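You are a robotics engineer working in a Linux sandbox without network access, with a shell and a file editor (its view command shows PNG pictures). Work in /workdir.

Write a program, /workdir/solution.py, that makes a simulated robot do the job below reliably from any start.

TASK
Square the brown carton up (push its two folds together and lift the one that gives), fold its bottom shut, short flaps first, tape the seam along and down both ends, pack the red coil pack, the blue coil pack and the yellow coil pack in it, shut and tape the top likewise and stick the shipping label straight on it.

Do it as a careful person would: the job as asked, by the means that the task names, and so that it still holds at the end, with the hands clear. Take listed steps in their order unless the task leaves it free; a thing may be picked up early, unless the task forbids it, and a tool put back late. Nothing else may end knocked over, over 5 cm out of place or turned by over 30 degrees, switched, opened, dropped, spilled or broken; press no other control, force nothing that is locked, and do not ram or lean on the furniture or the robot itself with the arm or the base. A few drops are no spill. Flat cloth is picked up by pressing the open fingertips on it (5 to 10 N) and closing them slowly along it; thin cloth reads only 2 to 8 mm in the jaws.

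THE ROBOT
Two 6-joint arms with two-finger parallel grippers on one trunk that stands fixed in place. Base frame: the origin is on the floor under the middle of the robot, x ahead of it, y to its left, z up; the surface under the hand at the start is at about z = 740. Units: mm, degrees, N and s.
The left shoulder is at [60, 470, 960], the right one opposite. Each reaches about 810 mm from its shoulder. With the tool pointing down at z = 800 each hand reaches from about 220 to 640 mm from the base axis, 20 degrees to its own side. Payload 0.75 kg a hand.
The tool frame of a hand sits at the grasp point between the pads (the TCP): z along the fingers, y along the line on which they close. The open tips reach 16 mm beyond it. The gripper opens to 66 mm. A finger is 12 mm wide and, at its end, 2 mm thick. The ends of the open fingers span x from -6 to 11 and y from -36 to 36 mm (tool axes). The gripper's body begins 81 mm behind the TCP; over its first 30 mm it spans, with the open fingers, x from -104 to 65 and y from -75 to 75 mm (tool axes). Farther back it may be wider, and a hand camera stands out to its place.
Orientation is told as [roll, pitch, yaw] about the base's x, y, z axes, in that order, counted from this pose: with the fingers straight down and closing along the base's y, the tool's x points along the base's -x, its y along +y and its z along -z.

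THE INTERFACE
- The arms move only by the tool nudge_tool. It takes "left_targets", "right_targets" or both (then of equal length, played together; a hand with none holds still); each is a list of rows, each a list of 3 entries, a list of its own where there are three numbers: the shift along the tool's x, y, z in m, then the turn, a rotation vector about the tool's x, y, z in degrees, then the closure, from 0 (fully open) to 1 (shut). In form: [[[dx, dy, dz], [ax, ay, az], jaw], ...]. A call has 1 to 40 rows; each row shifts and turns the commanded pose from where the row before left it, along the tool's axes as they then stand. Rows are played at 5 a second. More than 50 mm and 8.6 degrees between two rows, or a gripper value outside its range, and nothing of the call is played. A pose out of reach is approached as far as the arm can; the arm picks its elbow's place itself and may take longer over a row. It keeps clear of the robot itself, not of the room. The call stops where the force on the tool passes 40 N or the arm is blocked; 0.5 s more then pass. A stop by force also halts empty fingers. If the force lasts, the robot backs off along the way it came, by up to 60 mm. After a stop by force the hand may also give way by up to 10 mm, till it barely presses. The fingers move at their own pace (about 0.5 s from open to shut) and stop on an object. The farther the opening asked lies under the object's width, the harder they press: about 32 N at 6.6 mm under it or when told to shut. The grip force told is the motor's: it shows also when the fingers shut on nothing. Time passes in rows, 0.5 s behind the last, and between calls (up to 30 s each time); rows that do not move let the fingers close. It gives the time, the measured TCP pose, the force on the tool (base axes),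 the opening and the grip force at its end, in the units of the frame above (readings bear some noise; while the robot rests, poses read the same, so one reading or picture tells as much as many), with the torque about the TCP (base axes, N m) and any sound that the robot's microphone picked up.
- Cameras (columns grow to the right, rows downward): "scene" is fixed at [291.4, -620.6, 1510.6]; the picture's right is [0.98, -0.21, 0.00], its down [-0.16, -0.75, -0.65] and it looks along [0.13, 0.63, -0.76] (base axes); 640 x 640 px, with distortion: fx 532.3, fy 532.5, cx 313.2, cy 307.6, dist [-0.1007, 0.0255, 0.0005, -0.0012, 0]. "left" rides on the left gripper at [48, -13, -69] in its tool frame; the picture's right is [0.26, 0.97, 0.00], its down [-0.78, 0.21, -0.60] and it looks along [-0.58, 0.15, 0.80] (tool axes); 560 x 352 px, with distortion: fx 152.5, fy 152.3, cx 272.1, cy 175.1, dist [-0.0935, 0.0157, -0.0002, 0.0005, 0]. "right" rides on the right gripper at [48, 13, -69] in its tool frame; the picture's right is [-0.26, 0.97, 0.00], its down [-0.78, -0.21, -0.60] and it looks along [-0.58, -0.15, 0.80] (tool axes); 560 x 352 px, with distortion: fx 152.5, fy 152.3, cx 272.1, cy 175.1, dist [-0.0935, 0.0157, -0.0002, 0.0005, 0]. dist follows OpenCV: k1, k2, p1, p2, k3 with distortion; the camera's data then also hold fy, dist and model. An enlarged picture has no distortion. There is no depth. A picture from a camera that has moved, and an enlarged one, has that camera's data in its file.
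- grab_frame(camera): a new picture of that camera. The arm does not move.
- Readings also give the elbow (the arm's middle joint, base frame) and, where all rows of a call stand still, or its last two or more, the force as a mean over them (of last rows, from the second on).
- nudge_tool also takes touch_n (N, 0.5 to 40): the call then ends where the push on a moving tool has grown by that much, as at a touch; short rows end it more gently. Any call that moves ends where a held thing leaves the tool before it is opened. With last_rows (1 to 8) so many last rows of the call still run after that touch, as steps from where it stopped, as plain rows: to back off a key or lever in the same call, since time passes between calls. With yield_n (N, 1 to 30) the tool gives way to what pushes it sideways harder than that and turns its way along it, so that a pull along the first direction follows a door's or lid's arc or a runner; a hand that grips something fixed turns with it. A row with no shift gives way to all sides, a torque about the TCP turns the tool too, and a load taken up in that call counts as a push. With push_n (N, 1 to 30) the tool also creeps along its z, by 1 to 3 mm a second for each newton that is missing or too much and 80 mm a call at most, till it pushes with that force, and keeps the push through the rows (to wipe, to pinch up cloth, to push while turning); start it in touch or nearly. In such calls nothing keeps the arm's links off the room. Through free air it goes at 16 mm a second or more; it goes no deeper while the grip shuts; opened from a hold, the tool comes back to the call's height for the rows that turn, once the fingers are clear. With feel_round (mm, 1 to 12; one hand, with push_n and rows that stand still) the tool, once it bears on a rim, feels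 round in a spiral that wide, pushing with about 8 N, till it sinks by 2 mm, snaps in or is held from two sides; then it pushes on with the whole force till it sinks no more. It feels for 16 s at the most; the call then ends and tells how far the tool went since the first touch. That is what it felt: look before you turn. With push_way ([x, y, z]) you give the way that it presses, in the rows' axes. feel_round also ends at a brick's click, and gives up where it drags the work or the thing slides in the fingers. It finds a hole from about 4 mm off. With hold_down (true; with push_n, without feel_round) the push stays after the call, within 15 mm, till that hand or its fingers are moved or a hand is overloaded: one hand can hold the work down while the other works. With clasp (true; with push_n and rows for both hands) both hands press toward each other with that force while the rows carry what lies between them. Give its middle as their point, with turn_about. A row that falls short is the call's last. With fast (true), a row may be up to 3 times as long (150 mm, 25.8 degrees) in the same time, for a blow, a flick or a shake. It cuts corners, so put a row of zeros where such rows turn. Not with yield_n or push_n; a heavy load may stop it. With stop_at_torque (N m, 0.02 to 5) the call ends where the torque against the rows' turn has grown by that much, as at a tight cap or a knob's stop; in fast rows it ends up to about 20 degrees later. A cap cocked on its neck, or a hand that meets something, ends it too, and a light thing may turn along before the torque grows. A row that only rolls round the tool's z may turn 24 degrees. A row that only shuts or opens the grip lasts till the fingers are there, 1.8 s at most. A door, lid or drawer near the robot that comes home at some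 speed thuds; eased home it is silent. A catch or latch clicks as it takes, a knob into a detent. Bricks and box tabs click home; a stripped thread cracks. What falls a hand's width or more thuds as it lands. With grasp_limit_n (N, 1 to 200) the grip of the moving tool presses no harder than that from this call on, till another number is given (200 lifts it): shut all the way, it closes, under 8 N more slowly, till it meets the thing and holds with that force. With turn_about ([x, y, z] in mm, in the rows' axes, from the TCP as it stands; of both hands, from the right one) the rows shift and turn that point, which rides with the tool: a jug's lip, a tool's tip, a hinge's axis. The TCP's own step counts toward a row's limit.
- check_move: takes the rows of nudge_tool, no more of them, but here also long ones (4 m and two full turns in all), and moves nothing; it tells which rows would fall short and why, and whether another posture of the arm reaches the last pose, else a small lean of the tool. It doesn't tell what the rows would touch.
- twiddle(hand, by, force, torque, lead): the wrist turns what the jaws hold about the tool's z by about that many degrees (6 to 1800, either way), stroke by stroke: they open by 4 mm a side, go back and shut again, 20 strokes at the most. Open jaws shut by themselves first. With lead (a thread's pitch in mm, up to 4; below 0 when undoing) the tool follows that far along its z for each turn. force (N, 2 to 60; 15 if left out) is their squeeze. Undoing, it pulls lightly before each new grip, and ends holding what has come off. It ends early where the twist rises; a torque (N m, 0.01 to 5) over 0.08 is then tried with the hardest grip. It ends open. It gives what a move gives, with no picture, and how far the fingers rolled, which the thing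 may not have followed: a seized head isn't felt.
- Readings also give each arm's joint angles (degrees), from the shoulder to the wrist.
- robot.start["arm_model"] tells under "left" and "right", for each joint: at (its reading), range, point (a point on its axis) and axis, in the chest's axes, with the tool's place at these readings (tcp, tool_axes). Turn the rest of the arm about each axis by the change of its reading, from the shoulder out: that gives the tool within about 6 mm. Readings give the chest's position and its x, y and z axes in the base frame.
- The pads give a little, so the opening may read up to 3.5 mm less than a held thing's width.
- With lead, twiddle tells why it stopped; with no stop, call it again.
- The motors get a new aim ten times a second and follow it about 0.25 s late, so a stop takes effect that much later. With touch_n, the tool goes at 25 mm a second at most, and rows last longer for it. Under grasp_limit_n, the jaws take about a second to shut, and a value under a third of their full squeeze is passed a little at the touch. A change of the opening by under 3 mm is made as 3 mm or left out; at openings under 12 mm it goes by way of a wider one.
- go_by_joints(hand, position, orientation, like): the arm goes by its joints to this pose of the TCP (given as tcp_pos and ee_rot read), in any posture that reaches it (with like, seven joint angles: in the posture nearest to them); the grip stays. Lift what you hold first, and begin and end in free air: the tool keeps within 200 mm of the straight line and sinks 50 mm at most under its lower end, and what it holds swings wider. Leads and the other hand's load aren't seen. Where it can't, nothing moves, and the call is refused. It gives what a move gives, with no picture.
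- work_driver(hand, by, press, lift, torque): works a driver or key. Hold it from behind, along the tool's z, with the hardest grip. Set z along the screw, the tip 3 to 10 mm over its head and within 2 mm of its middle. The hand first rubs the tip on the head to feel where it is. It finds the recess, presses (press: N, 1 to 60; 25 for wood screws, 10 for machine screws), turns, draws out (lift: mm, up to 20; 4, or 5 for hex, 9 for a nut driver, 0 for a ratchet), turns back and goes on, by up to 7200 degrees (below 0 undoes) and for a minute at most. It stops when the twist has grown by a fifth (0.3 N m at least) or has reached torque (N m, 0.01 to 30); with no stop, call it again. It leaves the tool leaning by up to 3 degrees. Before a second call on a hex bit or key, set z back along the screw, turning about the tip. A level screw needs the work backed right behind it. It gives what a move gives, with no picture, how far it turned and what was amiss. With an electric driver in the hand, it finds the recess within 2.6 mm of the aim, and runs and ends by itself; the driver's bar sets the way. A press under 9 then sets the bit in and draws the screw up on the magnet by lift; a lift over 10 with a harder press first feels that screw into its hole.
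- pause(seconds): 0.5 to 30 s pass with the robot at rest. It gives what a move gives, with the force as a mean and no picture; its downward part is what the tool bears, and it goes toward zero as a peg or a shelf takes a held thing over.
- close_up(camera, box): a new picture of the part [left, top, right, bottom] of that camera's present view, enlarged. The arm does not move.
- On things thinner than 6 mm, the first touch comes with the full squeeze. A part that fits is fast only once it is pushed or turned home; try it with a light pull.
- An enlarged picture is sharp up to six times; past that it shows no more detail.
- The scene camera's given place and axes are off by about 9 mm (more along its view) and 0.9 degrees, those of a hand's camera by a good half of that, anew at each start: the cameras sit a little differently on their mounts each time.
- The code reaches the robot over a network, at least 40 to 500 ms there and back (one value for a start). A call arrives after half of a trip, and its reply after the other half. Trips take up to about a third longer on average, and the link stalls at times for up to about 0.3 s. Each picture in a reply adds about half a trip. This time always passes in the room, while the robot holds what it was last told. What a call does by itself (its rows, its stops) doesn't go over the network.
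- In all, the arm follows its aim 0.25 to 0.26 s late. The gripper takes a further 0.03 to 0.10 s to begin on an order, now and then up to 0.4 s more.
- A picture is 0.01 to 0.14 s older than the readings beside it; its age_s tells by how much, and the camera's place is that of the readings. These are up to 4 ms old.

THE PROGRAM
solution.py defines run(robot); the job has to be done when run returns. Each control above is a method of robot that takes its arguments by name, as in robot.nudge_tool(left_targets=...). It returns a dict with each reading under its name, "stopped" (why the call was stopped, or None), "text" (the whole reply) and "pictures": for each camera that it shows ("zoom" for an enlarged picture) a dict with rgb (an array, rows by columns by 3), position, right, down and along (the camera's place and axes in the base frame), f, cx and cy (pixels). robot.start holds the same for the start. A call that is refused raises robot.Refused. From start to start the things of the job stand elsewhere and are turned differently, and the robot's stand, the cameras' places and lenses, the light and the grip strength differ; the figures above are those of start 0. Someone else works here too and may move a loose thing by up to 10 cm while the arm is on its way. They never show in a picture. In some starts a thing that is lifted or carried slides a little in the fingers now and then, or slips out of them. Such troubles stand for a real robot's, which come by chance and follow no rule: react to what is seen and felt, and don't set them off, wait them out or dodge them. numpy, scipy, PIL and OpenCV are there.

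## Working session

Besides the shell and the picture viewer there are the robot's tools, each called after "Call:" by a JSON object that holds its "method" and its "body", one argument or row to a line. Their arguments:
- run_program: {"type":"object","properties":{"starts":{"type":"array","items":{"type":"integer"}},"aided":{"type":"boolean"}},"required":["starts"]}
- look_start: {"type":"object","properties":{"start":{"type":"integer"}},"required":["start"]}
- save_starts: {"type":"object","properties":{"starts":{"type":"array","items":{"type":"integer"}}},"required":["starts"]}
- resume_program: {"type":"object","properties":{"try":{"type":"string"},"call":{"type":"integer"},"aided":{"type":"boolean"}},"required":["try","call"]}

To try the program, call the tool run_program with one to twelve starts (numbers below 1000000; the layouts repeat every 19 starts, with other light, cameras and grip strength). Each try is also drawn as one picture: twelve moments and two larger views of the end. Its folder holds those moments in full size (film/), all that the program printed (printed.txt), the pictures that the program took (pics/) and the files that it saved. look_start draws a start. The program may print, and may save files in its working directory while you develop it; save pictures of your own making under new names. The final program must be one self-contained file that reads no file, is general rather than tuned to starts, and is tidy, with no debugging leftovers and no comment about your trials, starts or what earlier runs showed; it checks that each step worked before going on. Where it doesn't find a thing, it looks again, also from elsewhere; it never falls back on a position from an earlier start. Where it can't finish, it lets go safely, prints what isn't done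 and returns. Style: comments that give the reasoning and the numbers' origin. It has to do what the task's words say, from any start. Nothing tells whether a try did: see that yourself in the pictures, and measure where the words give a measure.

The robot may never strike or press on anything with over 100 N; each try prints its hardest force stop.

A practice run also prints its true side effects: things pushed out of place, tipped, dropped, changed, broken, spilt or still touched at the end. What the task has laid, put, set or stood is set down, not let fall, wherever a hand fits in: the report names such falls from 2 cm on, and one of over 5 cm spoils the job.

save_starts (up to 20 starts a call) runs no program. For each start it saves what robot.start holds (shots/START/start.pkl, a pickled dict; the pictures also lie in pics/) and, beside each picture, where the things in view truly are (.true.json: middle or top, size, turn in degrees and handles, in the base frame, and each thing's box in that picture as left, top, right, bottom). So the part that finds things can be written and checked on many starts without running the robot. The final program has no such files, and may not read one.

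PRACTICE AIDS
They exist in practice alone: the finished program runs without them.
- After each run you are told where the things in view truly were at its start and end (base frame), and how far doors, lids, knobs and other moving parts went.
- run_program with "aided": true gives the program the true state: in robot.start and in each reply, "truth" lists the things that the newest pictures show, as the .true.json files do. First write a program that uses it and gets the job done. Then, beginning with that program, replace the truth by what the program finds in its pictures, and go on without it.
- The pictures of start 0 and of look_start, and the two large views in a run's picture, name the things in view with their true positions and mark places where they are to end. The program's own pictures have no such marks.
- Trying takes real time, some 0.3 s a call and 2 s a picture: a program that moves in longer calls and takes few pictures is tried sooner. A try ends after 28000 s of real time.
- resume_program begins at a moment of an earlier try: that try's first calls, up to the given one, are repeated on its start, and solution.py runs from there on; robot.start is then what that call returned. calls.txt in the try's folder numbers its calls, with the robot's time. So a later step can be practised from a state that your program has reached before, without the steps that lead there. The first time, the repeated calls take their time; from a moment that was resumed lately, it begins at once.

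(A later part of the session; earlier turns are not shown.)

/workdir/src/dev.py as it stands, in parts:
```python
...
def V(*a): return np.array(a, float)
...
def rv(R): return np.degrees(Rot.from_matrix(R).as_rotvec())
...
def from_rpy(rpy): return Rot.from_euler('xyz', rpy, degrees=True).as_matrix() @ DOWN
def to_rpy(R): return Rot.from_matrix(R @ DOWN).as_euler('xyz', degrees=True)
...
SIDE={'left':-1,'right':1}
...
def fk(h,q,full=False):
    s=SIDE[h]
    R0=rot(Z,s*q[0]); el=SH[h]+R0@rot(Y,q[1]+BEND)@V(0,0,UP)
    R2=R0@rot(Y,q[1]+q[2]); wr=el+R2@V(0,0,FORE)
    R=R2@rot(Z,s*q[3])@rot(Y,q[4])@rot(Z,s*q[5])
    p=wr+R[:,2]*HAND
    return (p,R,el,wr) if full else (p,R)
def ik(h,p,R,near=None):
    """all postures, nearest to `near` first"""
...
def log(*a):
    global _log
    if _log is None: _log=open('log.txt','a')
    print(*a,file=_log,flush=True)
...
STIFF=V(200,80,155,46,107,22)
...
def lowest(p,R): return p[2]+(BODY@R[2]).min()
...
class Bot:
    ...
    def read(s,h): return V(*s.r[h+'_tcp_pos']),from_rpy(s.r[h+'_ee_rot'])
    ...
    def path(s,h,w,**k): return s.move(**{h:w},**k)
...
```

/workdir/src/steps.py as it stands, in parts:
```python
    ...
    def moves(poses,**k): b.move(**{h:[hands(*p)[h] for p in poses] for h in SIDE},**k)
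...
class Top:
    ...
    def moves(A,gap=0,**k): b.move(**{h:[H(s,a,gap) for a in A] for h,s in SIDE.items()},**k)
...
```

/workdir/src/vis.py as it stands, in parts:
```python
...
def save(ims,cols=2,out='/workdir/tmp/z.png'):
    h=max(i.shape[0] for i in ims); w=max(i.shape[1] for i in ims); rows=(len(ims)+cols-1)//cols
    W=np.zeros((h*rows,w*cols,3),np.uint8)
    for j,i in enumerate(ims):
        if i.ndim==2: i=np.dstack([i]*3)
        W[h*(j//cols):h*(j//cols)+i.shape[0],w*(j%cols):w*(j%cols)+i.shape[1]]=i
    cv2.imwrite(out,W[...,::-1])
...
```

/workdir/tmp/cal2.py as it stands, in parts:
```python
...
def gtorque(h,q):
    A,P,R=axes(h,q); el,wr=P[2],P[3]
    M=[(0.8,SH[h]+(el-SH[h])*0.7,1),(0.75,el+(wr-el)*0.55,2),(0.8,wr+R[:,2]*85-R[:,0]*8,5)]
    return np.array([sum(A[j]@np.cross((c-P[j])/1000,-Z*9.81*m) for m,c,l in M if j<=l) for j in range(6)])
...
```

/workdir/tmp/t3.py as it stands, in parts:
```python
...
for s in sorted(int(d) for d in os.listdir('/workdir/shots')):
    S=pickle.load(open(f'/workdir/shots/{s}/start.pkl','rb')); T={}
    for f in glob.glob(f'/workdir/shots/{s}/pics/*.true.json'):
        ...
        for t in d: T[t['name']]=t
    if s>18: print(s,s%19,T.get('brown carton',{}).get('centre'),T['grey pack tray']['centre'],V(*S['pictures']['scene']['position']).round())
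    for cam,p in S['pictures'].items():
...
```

```bash
cd /workdir && cat > solution.py <<'E'
import sys; sys.path.insert(0,'/workdir/src')
from dev import *
def run(robot):
    rng=np.random.default_rng(2); D=[]; h='right'; r=robot.start; log('start',r[h+'_tcp_pos'],r[h+'_ft_force'])
    def gj(h,q):
        p,R=fk(h,q); return robot.go_by_joints(hand=h,position=p.tolist(),orientation=to_rpy(R).tolist(),like=np.insert(q,2,0).tolist())
    def nud(h,q0,q1):
        n=int(np.abs(q1-q0).sum()/5)+2; P=[fk(h,q) for q in np.linspace(q0,q1,n+1)]
        return robot.nudge_tool(**{h+'_targets':[[(a[1].T@(b[0]-a[0])/1000).tolist(),rv(a[1].T@b[1]).tolist(),0] for a,b in zip(P,P[1:])]})
    def Q(h,r,q): return ik(h,V(*r[h+'_tcp_pos']),from_rpy(r[h+'_ee_rot']),q)[0]
    np.set_printoptions(precision=2)
    qa=V(20,20,85,10,60,20); d=V(3,5,5,5,5,5)
    for sg in (1,-1):
        gj(h,qa+sg*d*2); r=gj(h,qa); log('gj',sg,Q(h,r,qa)-qa,r[h+'_ft_force'],r['time'])
        if sg==1: log([l for l in r['text'].split('\n') if not l.startswith(('left_','right_'))])
        r=robot.pause(seconds=1); log('  pause',Q(h,r,qa)-qa)
        for s2 in (1,-1): nud(h,qa,qa+s2*d); r=nud(h,qa+s2*d,qa); log('  cycle',s2,Q(h,r,qa)-qa,r[h+'_ft_force'])
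    for h in SIDE:
        for i in range(12):
            while 1:
                q=V(rng.uniform(0,40),rng.uniform(-10,55),rng.uniform(45,135),rng.uniform(-120,120),rng.choice([-1,1])*rng.uniform(35,90),rng.uniform(-120,120)); p,R,el,w=fk(h,q,1)
                if lowest(p,R)>960 and w[2]>960 and w[0]>250 and p[0]>220 and p[0]<600 and abs(p[1])>160 and p[1]*SIDE[h]<0: break
            try: r=gj(h,q)
            except robot.Refused as e: log('refused',e); continue
            D.append((h,q,0,Q(h,r,q),r[h+'_ft_force'],r[h+'_torque']))
            for s2 in (1,-1): nud(h,q,q+s2*d*.7); r=nud(h,q+s2*d*.7,q); D.append((h,q,-s2,Q(h,r,q),r[h+'_ft_force'],r[h+'_torque']))
        gj(h,V(0,0,90,0,80,0))
    pickle.dump(D,open('j.pkl','wb'))
E
python3 -c "import ast;ast.parse(open('solution.py').read())"
```

```text
(no output)
```

Call:
{"method": "run_program", "body": {
  "starts": [7,14]
}}

```text
start 7: the program ran to its end; ended at 234 s after 124 calls; force stops 0; side effects: none; picture: runs/067_start7/film.png
truly, at the start (base frame, mm): red coil pack middle [399.0, 278.0, 766.0], turned -89.0 degrees; brown carton inside top [374.0, -125.0, 818.0], turned -90.0 degrees; blue coil pack middle [399.0, 190.0, 766.0], turned -91.0 degrees; yellow coil pack middle [399.0, 102.0, 766.0], turned -88.0 degrees; shipping label middle [633.0, -335.0, 815.0], turned -90.0 degrees; brown carton left bottom flap middle [334.0, -90.0, 748.0], turned to 0.0 degrees (shut 90.0, open 0.0); brown carton front bottom flap middle [330.0, -125.0, 742.0], turned to 0.0 degrees (shut 90.0, open 0.0); grey pack tray middle [399.0, 190.0, 747.0], turned -90.0 degrees; brown carton left wall middle [419.0, -90.0, 748.0], turned to 2.0 degrees (shut 90.0, open 0.0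); brown carton back bottom flap middle [330.0, -275.0, 751.0], turned to 0.0 degrees (shut 90.0, open 0.0); brown carton back wall middle [419.0, -275.0, 751.0], turned to 178.0 degrees (shut 90.0, open 0.0); brown carton right bottom flap middle [334.0, -310.0, 744.0], turned to -0.0 degrees (shut 90.0, open 0.0); brown carton left top flap middle [504.0, -90.0, 748.0], turned to 0.0 degrees (shut 90.0, open 0.0); brown carton right wall middle [419.0, -310.0, 744.0], turned to 2.0 degrees (shut 90.0, open 0.0); brown carton front top flap middle [508.0, -125.0, 742.0], turned to 0.0 degrees (shut 90.0, open 0.0); brown carton back top flap middle [508.0, -275.0, 751.0], turned to 0.0 degrees (shut 90.0, open 0.0)
truly, at the end (base frame, mm): red coil pack middle [399.0, 278.0, 766.0], turned -89.0 degrees; brown carton inside top [374.0, -125.0, 818.0], turned -90.0 degrees; blue coil pack middle [399.0, 190.0, 766.0], turned -91.0 degrees; yellow coil pack middle [399.0, 102.0, 766.0], turned -88.0 degrees; shipping label middle [633.0, -335.0, 815.0], turned -90.0 degrees; red tape gun middle [399.0, -555.0, 769.0], turned -90.0 degrees; brown carton right wall middle [419.0, -310.0, 744.0], turned to 2.0 degrees (shut 90.0, open 0.0); brown carton right top flap middle [504.0, -310.0, 744.0], turned to -0.0 degrees (shut 90.0, open 0.0); grey work shirt middle [638.0, -621.0, 786.0], its own corners (two of the hem, then the upper outer ends) [[733.0, -663.0, 742.0], [704.0, -645.0, 741.0], [735.0, -582.0, 770.0], [733.0, -594.0, 744.0]], the middle of its top edge [580.0, -599.0, 820.0], 12% lying open; brown carton back wall middle [419.0, -275.0, 751.0], turned to 178.0 degrees (shut 90.0, open 0.0); brown carton back top flap middle [508.0, -275.0, 751.0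], turned to 0.0 degrees (shut 90.0, open 0.0); blue work shirt middle [626.0, 288.0, 784.0], its own corners (two of the hem, then the upper outer ends) [[533.0, 280.0, 743.0], [636.0, 305.0, 742.0], [545.0, 164.0, 752.0], [558.0, 347.0, 741.0]], the middle of its top edge [734.0, 256.0, 745.0], 12% lying open; brown carton right bottom flap middle [334.0, -310.0, 744.0], turned to -0.0 degrees (shut 90.0, open 0.0); label feeder middle [659.0, -335.0, 777.0], turned -90.0 degrees; brown carton back bottom flap middle [330.0, -275.0, 751.0], turned to 0.0 degrees (shut 90.0, open 0.0); grey pack tray middle [399.0, 190.0, 747.0], turned -90.0 degrees
truly, parts that move: brown carton left bottom flap turns from 90 (shut) to 0 (open) degrees: 0 at the start, 0 to 0 on the way, 0 at the end; brown carton front bottom flap turns from 90 (shut) to 0 (open) degrees: 0 at the start, 0 to 0 on the way, 0 at the end; brown carton left wall turns from 90 (shut) to 0 (open) degrees: 2 at the start, 2 to 2 on the way, 2 at the end; brown carton back bottom flap turns from 90 (shut) to 0 (open) degrees: 0 at the start, 0 to 0 on the way, 0 at the end; brown carton back wall turns from 90 (shut) to 0 (open) degrees: 178 at the start, 178 to 178 on the way, 178 at the end; brown carton right bottom flap turns from 90 (shut) to 0 (open) degrees: -0 at the start, -0 to -0 on the way, -0 at the end; brown carton left top flap turns from 90 (shut) to 0 (open) degrees: 0 at the start, 0 to 0 on the way, 0 at the end; brown carton right wall turns from 90 (shut) to 0 (open) degrees: 2 at the start, 2 to 2 on the way, 2 at the end

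start 14: the program crashed; ended at 129 s after 71 calls; force stops 0; side effects: none; picture: runs/067_start14/film.png
truly, at the start (base frame, mm): brown carton middle [472.0, -173.0, 742.0], turned -104.0 degrees; red coil pack middle [475.0, 210.0, 766.0], turned -95.0 degrees; brown carton inside top [429.0, -163.0, 818.0], turned -104.0 degrees; blue coil pack middle [465.0, 123.0, 766.0], turned -97.0 degrees; yellow coil pack middle [455.0, 35.0, 766.0], turned -94.0 degrees; shipping label middle [683.0, -325.0, 815.0], turned -75.0 degrees; brown carton back bottom flap middle [351.0, -298.0, 751.0], turned to 0.0 degrees (shut 90.0, open 0.0); brown carton front bottom flap middle [386.0, -152.0, 742.0], turned to 0.0 degrees (shut 90.0, open 0.0); brown carton left bottom flap middle [398.0, -119.0, 748.0], turned to 0.0 degrees (shut 90.0, open 0.0); brown carton back wall middle [437.0, -319.0, 751.0], turned to 178.0 degrees (shut 90.0, open 0.0); brown carton left wall middle [481.0, -139.0, 748.0], turned to 2.0 degrees (shut 90.0, open 0.0); grey pack tray middle [465.0, 123.0, 747.0], turned -96.0 degrees; brown carton back top flap middle [523.0, -340.0, 751.0], turned to 0.0 degrees (shut 90.0, open 0.0); brown carton front top flap middle [559.0, -194.0, 742.0], turned to 0.0 degrees (shut 90.0, open 0.0); brown carton left top flap middle [563.0, -159.0, 748.0], turned to 0.0 degrees (shut 90.0, open 0.0); label feeder middle [708.0, -318.0, 777.0], turned -75.0 degrees
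truly, at the end (base frame, mm): brown carton middle [472.0, -173.0, 742.0], turned -104.0 degrees; red coil pack middle [475.0, 210.0, 766.0], turned -95.0 degrees; brown carton inside top [429.0, -163.0, 818.0], turned -104.0 degrees; blue coil pack middle [465.0, 123.0, 766.0], turned -97.0 degrees; yellow coil pack middle [455.0, 35.0, 766.0], turned -94.0 degrees; shipping label middle [683.0, -325.0, 815.0], turned -75.0 degrees; brown carton back top flap middle [523.0, -340.0, 751.0], turned to 0.0 degrees (shut 90.0, open 0.0); brown carton back wall middle [437.0, -319.0, 751.0], turned to 178.0 degrees (shut 90.0, open 0.0); brown carton front top flap middle [559.0, -194.0, 742.0], turned to 0.0 degrees (shut 90.0, open 0.0); brown carton left top flap middle [563.0, -159.0, 748.0], turned to 0.0 degrees (shut 90.0, open 0.0); brown carton left wall middle [481.0, -139.0, 748.0], turned to 2.0 degrees (shut 90.0, open 0.0); brown carton back bottom flap middle [351.0, -298.0, 751.0], turned to 0.0 degrees (shut 90.0, open 0.0); label feeder middle [708.0, -318.0, 777.0], turned -75.0 degrees; brown carton front bottom flap middle [386.0, -152.0, 742.0], turned to 0.0 degrees (shut 90.0, open 0.0); brown carton left bottom flap middle [398.0, -119.0, 748.0], turned to 0.0 degrees (shut 90.0, open 0.0); red tape gun middle [484.0, -611.0, 769.0], turned -85.0 degrees
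truly, parts that move: brown carton back bottom flap turns from 90 (shut) to 0 (open) degrees: 0 at the start, 0 to 0 on the way, 0 at the end; brown carton front bottom flap turns from 90 (shut) to 0 (open) degrees: 0 at the start, 0 to 0 on the way, 0 at the end; brown carton left bottom flap turns from 90 (shut) to 0 (open) degrees: 0 at the start, 0 to 0 on the way, 0 at the end; brown carton back wall turns from 90 (shut) to 0 (open) degrees: 178 at the start, 178 to 178 on the way, 178 at the end; brown carton left wall turns from 90 (shut) to 0 (open) degrees: 2 at the start, 2 to 2 on the way, 2 at the end; brown carton back top flap turns from 90 (shut) to 0 (open) degrees: 0 at the start, 0 to 0 on the way, 0 at the end; brown carton front top flap turns from 90 (shut) to 0 (open) degrees: 0 at the start, 0 to 0 on the way, 0 at the end; brown carton left top flap turns from 90 (shut) to 0 (open) degrees: 0 at the start, 0 to 0 on the way, 0 at the end
Traceback (most recent call last):
  File "solution.py", line 27, in run
    gj(h,V(0,0,90,0,80,0))
    ~~^^^^^^^^^^^^^^^^^^^^
  File "solution.py", line 6, in gj
    p,R=fk(h,q); return robot.go_by_joints(hand=h,position=p.tolist(),orientation=to_rpy(R).tolist(),like=np.insert(q,2,0).tolist())
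                        ~~~~~~~~~~~~~~~~~~^^^^^^^^^^^^^^^^^^^^^^^^^^^^^^^^^^^^^^^^^^^^^^^^^^^^^^^^^^^^^^^^^^^^^^^^^^^^^^^^^^^^^^^^^^
Refused: it found no way there; nothing moved
```

```bash
cd /workdir && cat runs/067_start7/log.txt | cut -c1-300; cat runs/067_start14/log.txt | grep -c refused; cat > tmp/t4.py <<'E'
import sys; sys.path.insert(0,'/workdir/src'); sys.path.insert(0,'/workdir/tmp')
from cal2 import gtorque
from dev import *
np.set_printoptions(precision=2)
D=pickle.load(open('runs/067_start7/j.pkl','rb'))
for h in SIDE:
    R=[d for d in D if d[0]==h]
    for i in range(0,len(R),3):
        q=R[i][1]; a,b=R[i+1][3]-q,R[i+2][3]-q; print(h[0],q.round(),'g',gtorque(h,q)[1:3].round(1),'mid',(a+b)/2,'band',(a-b)/2)
E
python3 tmp/t4.py
```

```text
start [322.9, -145.8, 1052.6] [-0.2, -0.3, -0.6]
gj 1 [0.19 2.61 0.61 0.19 0.71 0.3 ] [-0.8, 0.1, -5.5] 2.3
['time: 2.3', 'chest position: [0.1, 0.2, 959.9]', 'chest axes: [[1.0, 0.0, 0.0], [0.0, 1.0, 0.0], [0.0, 0.0, 1.0]]']
  pause [ 0.13  2.46  0.59 -0.04  0.34  0.26]
  cycle 1 [ 0.18  2.24  1.07 -0.18  0.24  0.27] [0.0, 0.1, -6.4]
  cycle -1 [-0.23  0.09  0.08 -0.09 -0.23 -0.4 ] [2.1, -0.1, 3.5]
gj -1 [-0.04  0.14 -0.18 -0.71 -0.42  0.09] [1.9, 1.4, 3.3] 14.7
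  pause [ 0.05  0.19  0.17 -0.17 -0.4   0.09]
  cycle 1 [0.23 2.44 0.6  0.12 0.48 0.32] [0.2, 0.6, -6.2]
  cycle -1 [-0.04  0.01  0.15 -0.32 -0.33 -0.04] [1.8, 0.0, 3.6]
refused it found no way there; nothing moved
refused it found no way there; nothing moved
refused it found no way there; nothing moved
1
l [   8.    1.   61.   25.   41. -115.] g [5.1 3.8] mid [-0.07  0.93  0.58 -0.13  0.02 -0.24] band [ 0.18  1.02  0.35 -0.24  0.25  0.45]
l [ 33.  -4.  86.  -3.  63. 105.] g [4.8 3.9] mid [ 0.01  1.01  0.54  0.01 -0.14 -0.08] band [0.1  0.92 0.24 0.1  0.29 0.13]
l [ 12.  -9. 119. -94.  38. 116.] g [4.1 3.9] mid [ 0.01  0.67  0.51  0.26 -0.01 -0.18] band [ 0.2   0.86  0.22  0.63  0.16 -0.5 ]
l [  18.   11.   49.  -26.   64. -118.] g [6.  3.6] mid [ 0.01  1.08  0.72 -0.01  0.01  0.  ] band [0.05 1.21 0.11 0.2  0.23 0.01]
l [ 27.   3.  68.  -8.  41. 112.] g [5.6 4. ] mid [-0.14  1.26  0.19  0.29  0.21 -0.16] band [ 0.11  0.98  0.47 -0.06  0.03  0.28]
l [ 38.   6. 103. -34.  73. -99.] g [5.2 3.4] mid [-0.01  1.    0.52  0.17 -0.18  0.13] band [0.19 0.98 0.25 0.13 0.44 0.05]
l [ 11.   7.  83. -49.  87. -83.] g [5.6 3.6] mid [-0.04  1.34  0.26  0.22  0.06 -0.03] band [0.16 0.97 0.42 0.27 0.31 0.16]
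l [  4.   3.  51.  79. -36.  69.] g [4.8 3.3] mid [-0.06  0.88  0.56  0.29 -0.05  0.2 ] band [ 0.19  0.83  0.54 -0.09  0.28  0.3 ]
l [ 19.  13.  62.  -6. -45.  72.] g [6.4 3.8] mid [0.   1.39 0.19 0.   0.18 0.07] band [0.19 0.97 0.4  0.27 0.56 0.03]
l [ 25.   8. 133. -37. -75. -56.] g [4.8 2.7] mid [ 0.06  1.03  0.27 -0.05  0.17 -0.12] band [ 0.07  0.89  0.38 -0.1   0.37  0.33]
l [  9.  -6.  60. -34. -40. -84.] g [3.7 3.1] mid [-0.07  0.71  0.47  0.07 -0.11 -0.2 ] band [0.13 0.65 0.59 0.09 0.22 0.25]
r [ 37.  13. 103. -67.  87.  28.] g [5.8 3.2] mid [ 0.05  0.98  0.36  0.35 -0.01 -0.09] band [0.07 1.03 0.42 0.21 0.18 0.07]
r [  6.   7.  59. -77.  80. -10.] g [5.4 3.5] mid [-0.07  1.26  0.28  0.18  0.04  0.09] band [0.04 1.06 0.47 0.21 0.18 0.08]
r [ 13.   2. 111. -77.  38.  61.] g [5.2 3.8] mid [ 0.01  1.03  0.4   0.15  0.01 -0.1 ] band [0.2  1.01 0.33 0.26 0.28 0.12]
r [ 19.  10. 124. -72. -79.  28.] g [5.1 2.8] mid [ 0.05  1.17  0.35 -0.11  0.16 -0.13] band [0.12 0.94 0.57 0.21 0.21 0.24]
r [ 25.   7.  70.  -6. -60. -84.] g [5.6 3.6] mid [ 0.12  1.27  0.41  0.13 -0.1  -0.16] band [0.09 0.78 0.87 0.15 0.2  0.23]
r [ 10.  -8. 106.  17.  44.  61.] g [4.3 4. ] mid [-0.    0.95  0.26 -0.28  0.32  0.34] band [-0.04  0.78  0.63  0.53  0.18 -0.17]
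r [  1.  -4.  82. -91. -82. -78.] g [4.3 3.6] mid [ 0.09  1.16  0.02 -0.49 -0.16  0.22] band [0.17 0.86 0.53 0.14 0.25 0.2 ]
r [  27.   -5.   97.  -37.   74. -109.] g [4.4 3.7] mid [0.02 0.93 0.29 0.22 0.25 0.15] band [0.08 0.87 0.5  0.18 0.25 0.06]
r [ 39.  -4.  84.  42. -50. 102.] g [4.7 3.9] mid [-0.05  0.89  0.34  0.35  0.34 -0.11] band [ 0.12  0.84  0.85 -0.07  0.13  0.45]
r [ 24.  -5.  59. -86. -85. -93.] g [3.6 2.9] mid [ 0.02  0.78  0.37 -0.34 -0.05  0.11] band [ 0.29  0.67  0.75  0.29  0.36 -0.09]
```

```bash
cd /workdir
cat > tmp/t5.py <<'E'
import sys; sys.path.insert(0,'/workdir/src')
from vis import *
W=np.zeros((620,620,3),np.uint8)+40; ims=[]
rng=np.random.default_rng(0)
for s in list(range(19)):
    S=pickle.load(open(f'/workdir/shots/{s}/start.pkl','rb'))
    for cam,p in S['pictures'].items():
        raw=p['rgb']; im=cv2.GaussianBlur(raw.astype(np.float32),(0,0),.7)+3; a=np.log(im[...,0]/im[...,1]); b=np.log(im[...,2]/im[...,1]); g=(a<-.3)&(b<0.05)&(im[...,1]>30)
        a=a-np.median(a[g])-.49; b=b-np.median(b[g])-.12
        gr=np.abs(cv2.Laplacian(a,cv2.CV_32F))+np.abs(cv2.Sobel(a,cv2.CV_32F,1,0))/8+np.abs(cv2.Sobel(a,cv2.CV_32F,0,1))/8+np.abs(cv2.Sobel(b,cv2.CV_32F,1,0))/8+np.abs(cv2.Sobel(b,cv2.CV_32F,0,1))/8
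        m=(gr<.12)&(im.max(2)>45); i=np.clip(310+a[m]*170-60,0,619).astype(int); j=np.clip(310-b[m]*170-60,0,619).astype(int); W[j,i]=raw[m]
for v in np.arange(-1.5,2.1,.5):
    i=int(250+v*170); j=int(250-v*170)
    if 0<=i<620: W[::6,i]=200; cv2.putText(W,str(v),(i,12),0,.4,(255,255,255))
    if 0<=j<620: W[j,::6]=200; cv2.putText(W,str(v),(0,j),0,.4,(255,255,255))
S=pickle.load(open('/workdir/shots/6/start.pkl','rb')); import glob
f=sorted(glob.glob('/workdir/runs/054_start5/pics/*right.png'))
R=np.vstack([S['pictures']['left']['rgb'][:310],cv2.imread(f[-1])[:310,:,::-1]]); print(f[-3:])
save([W,R],2)
E
python3 tmp/t5.py
```

```text
['/workdir/runs/054_start5/pics/131_right.png', '/workdir/runs/054_start5/pics/142_right.png']
```

View /workdir/tmp/z.png

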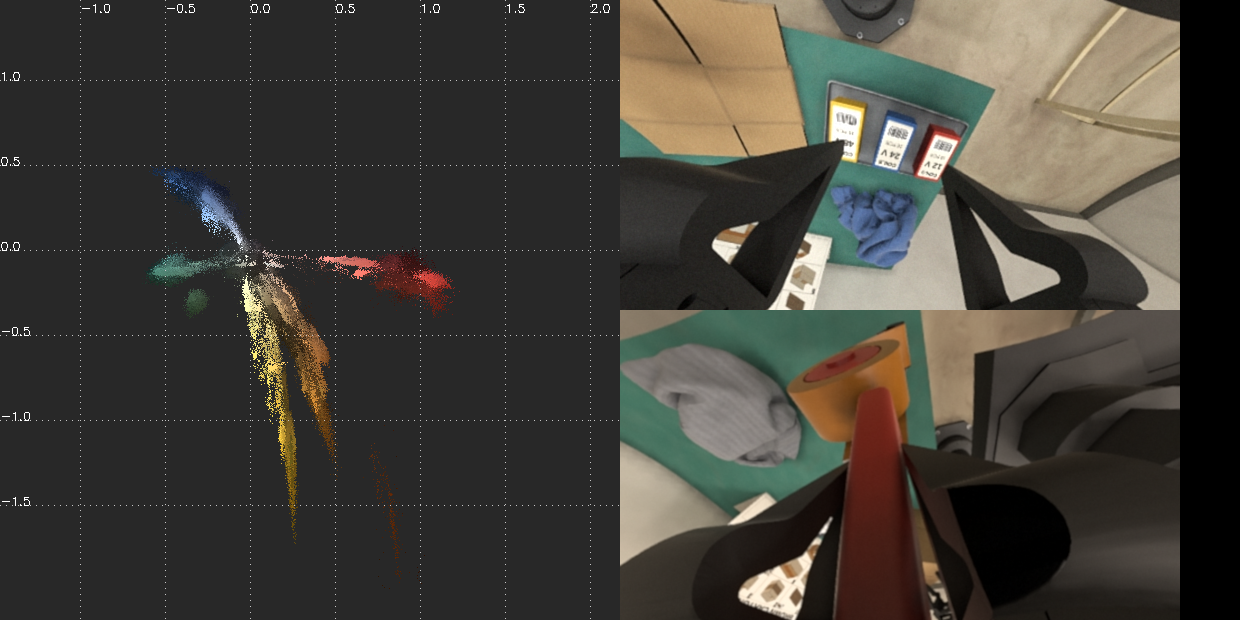

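```bash
cd /workdir && ls
```

```text
dry.py
film.sh
last.sh
pics
runs
shots
solution.py
src
start0
tmp
tools.py
```

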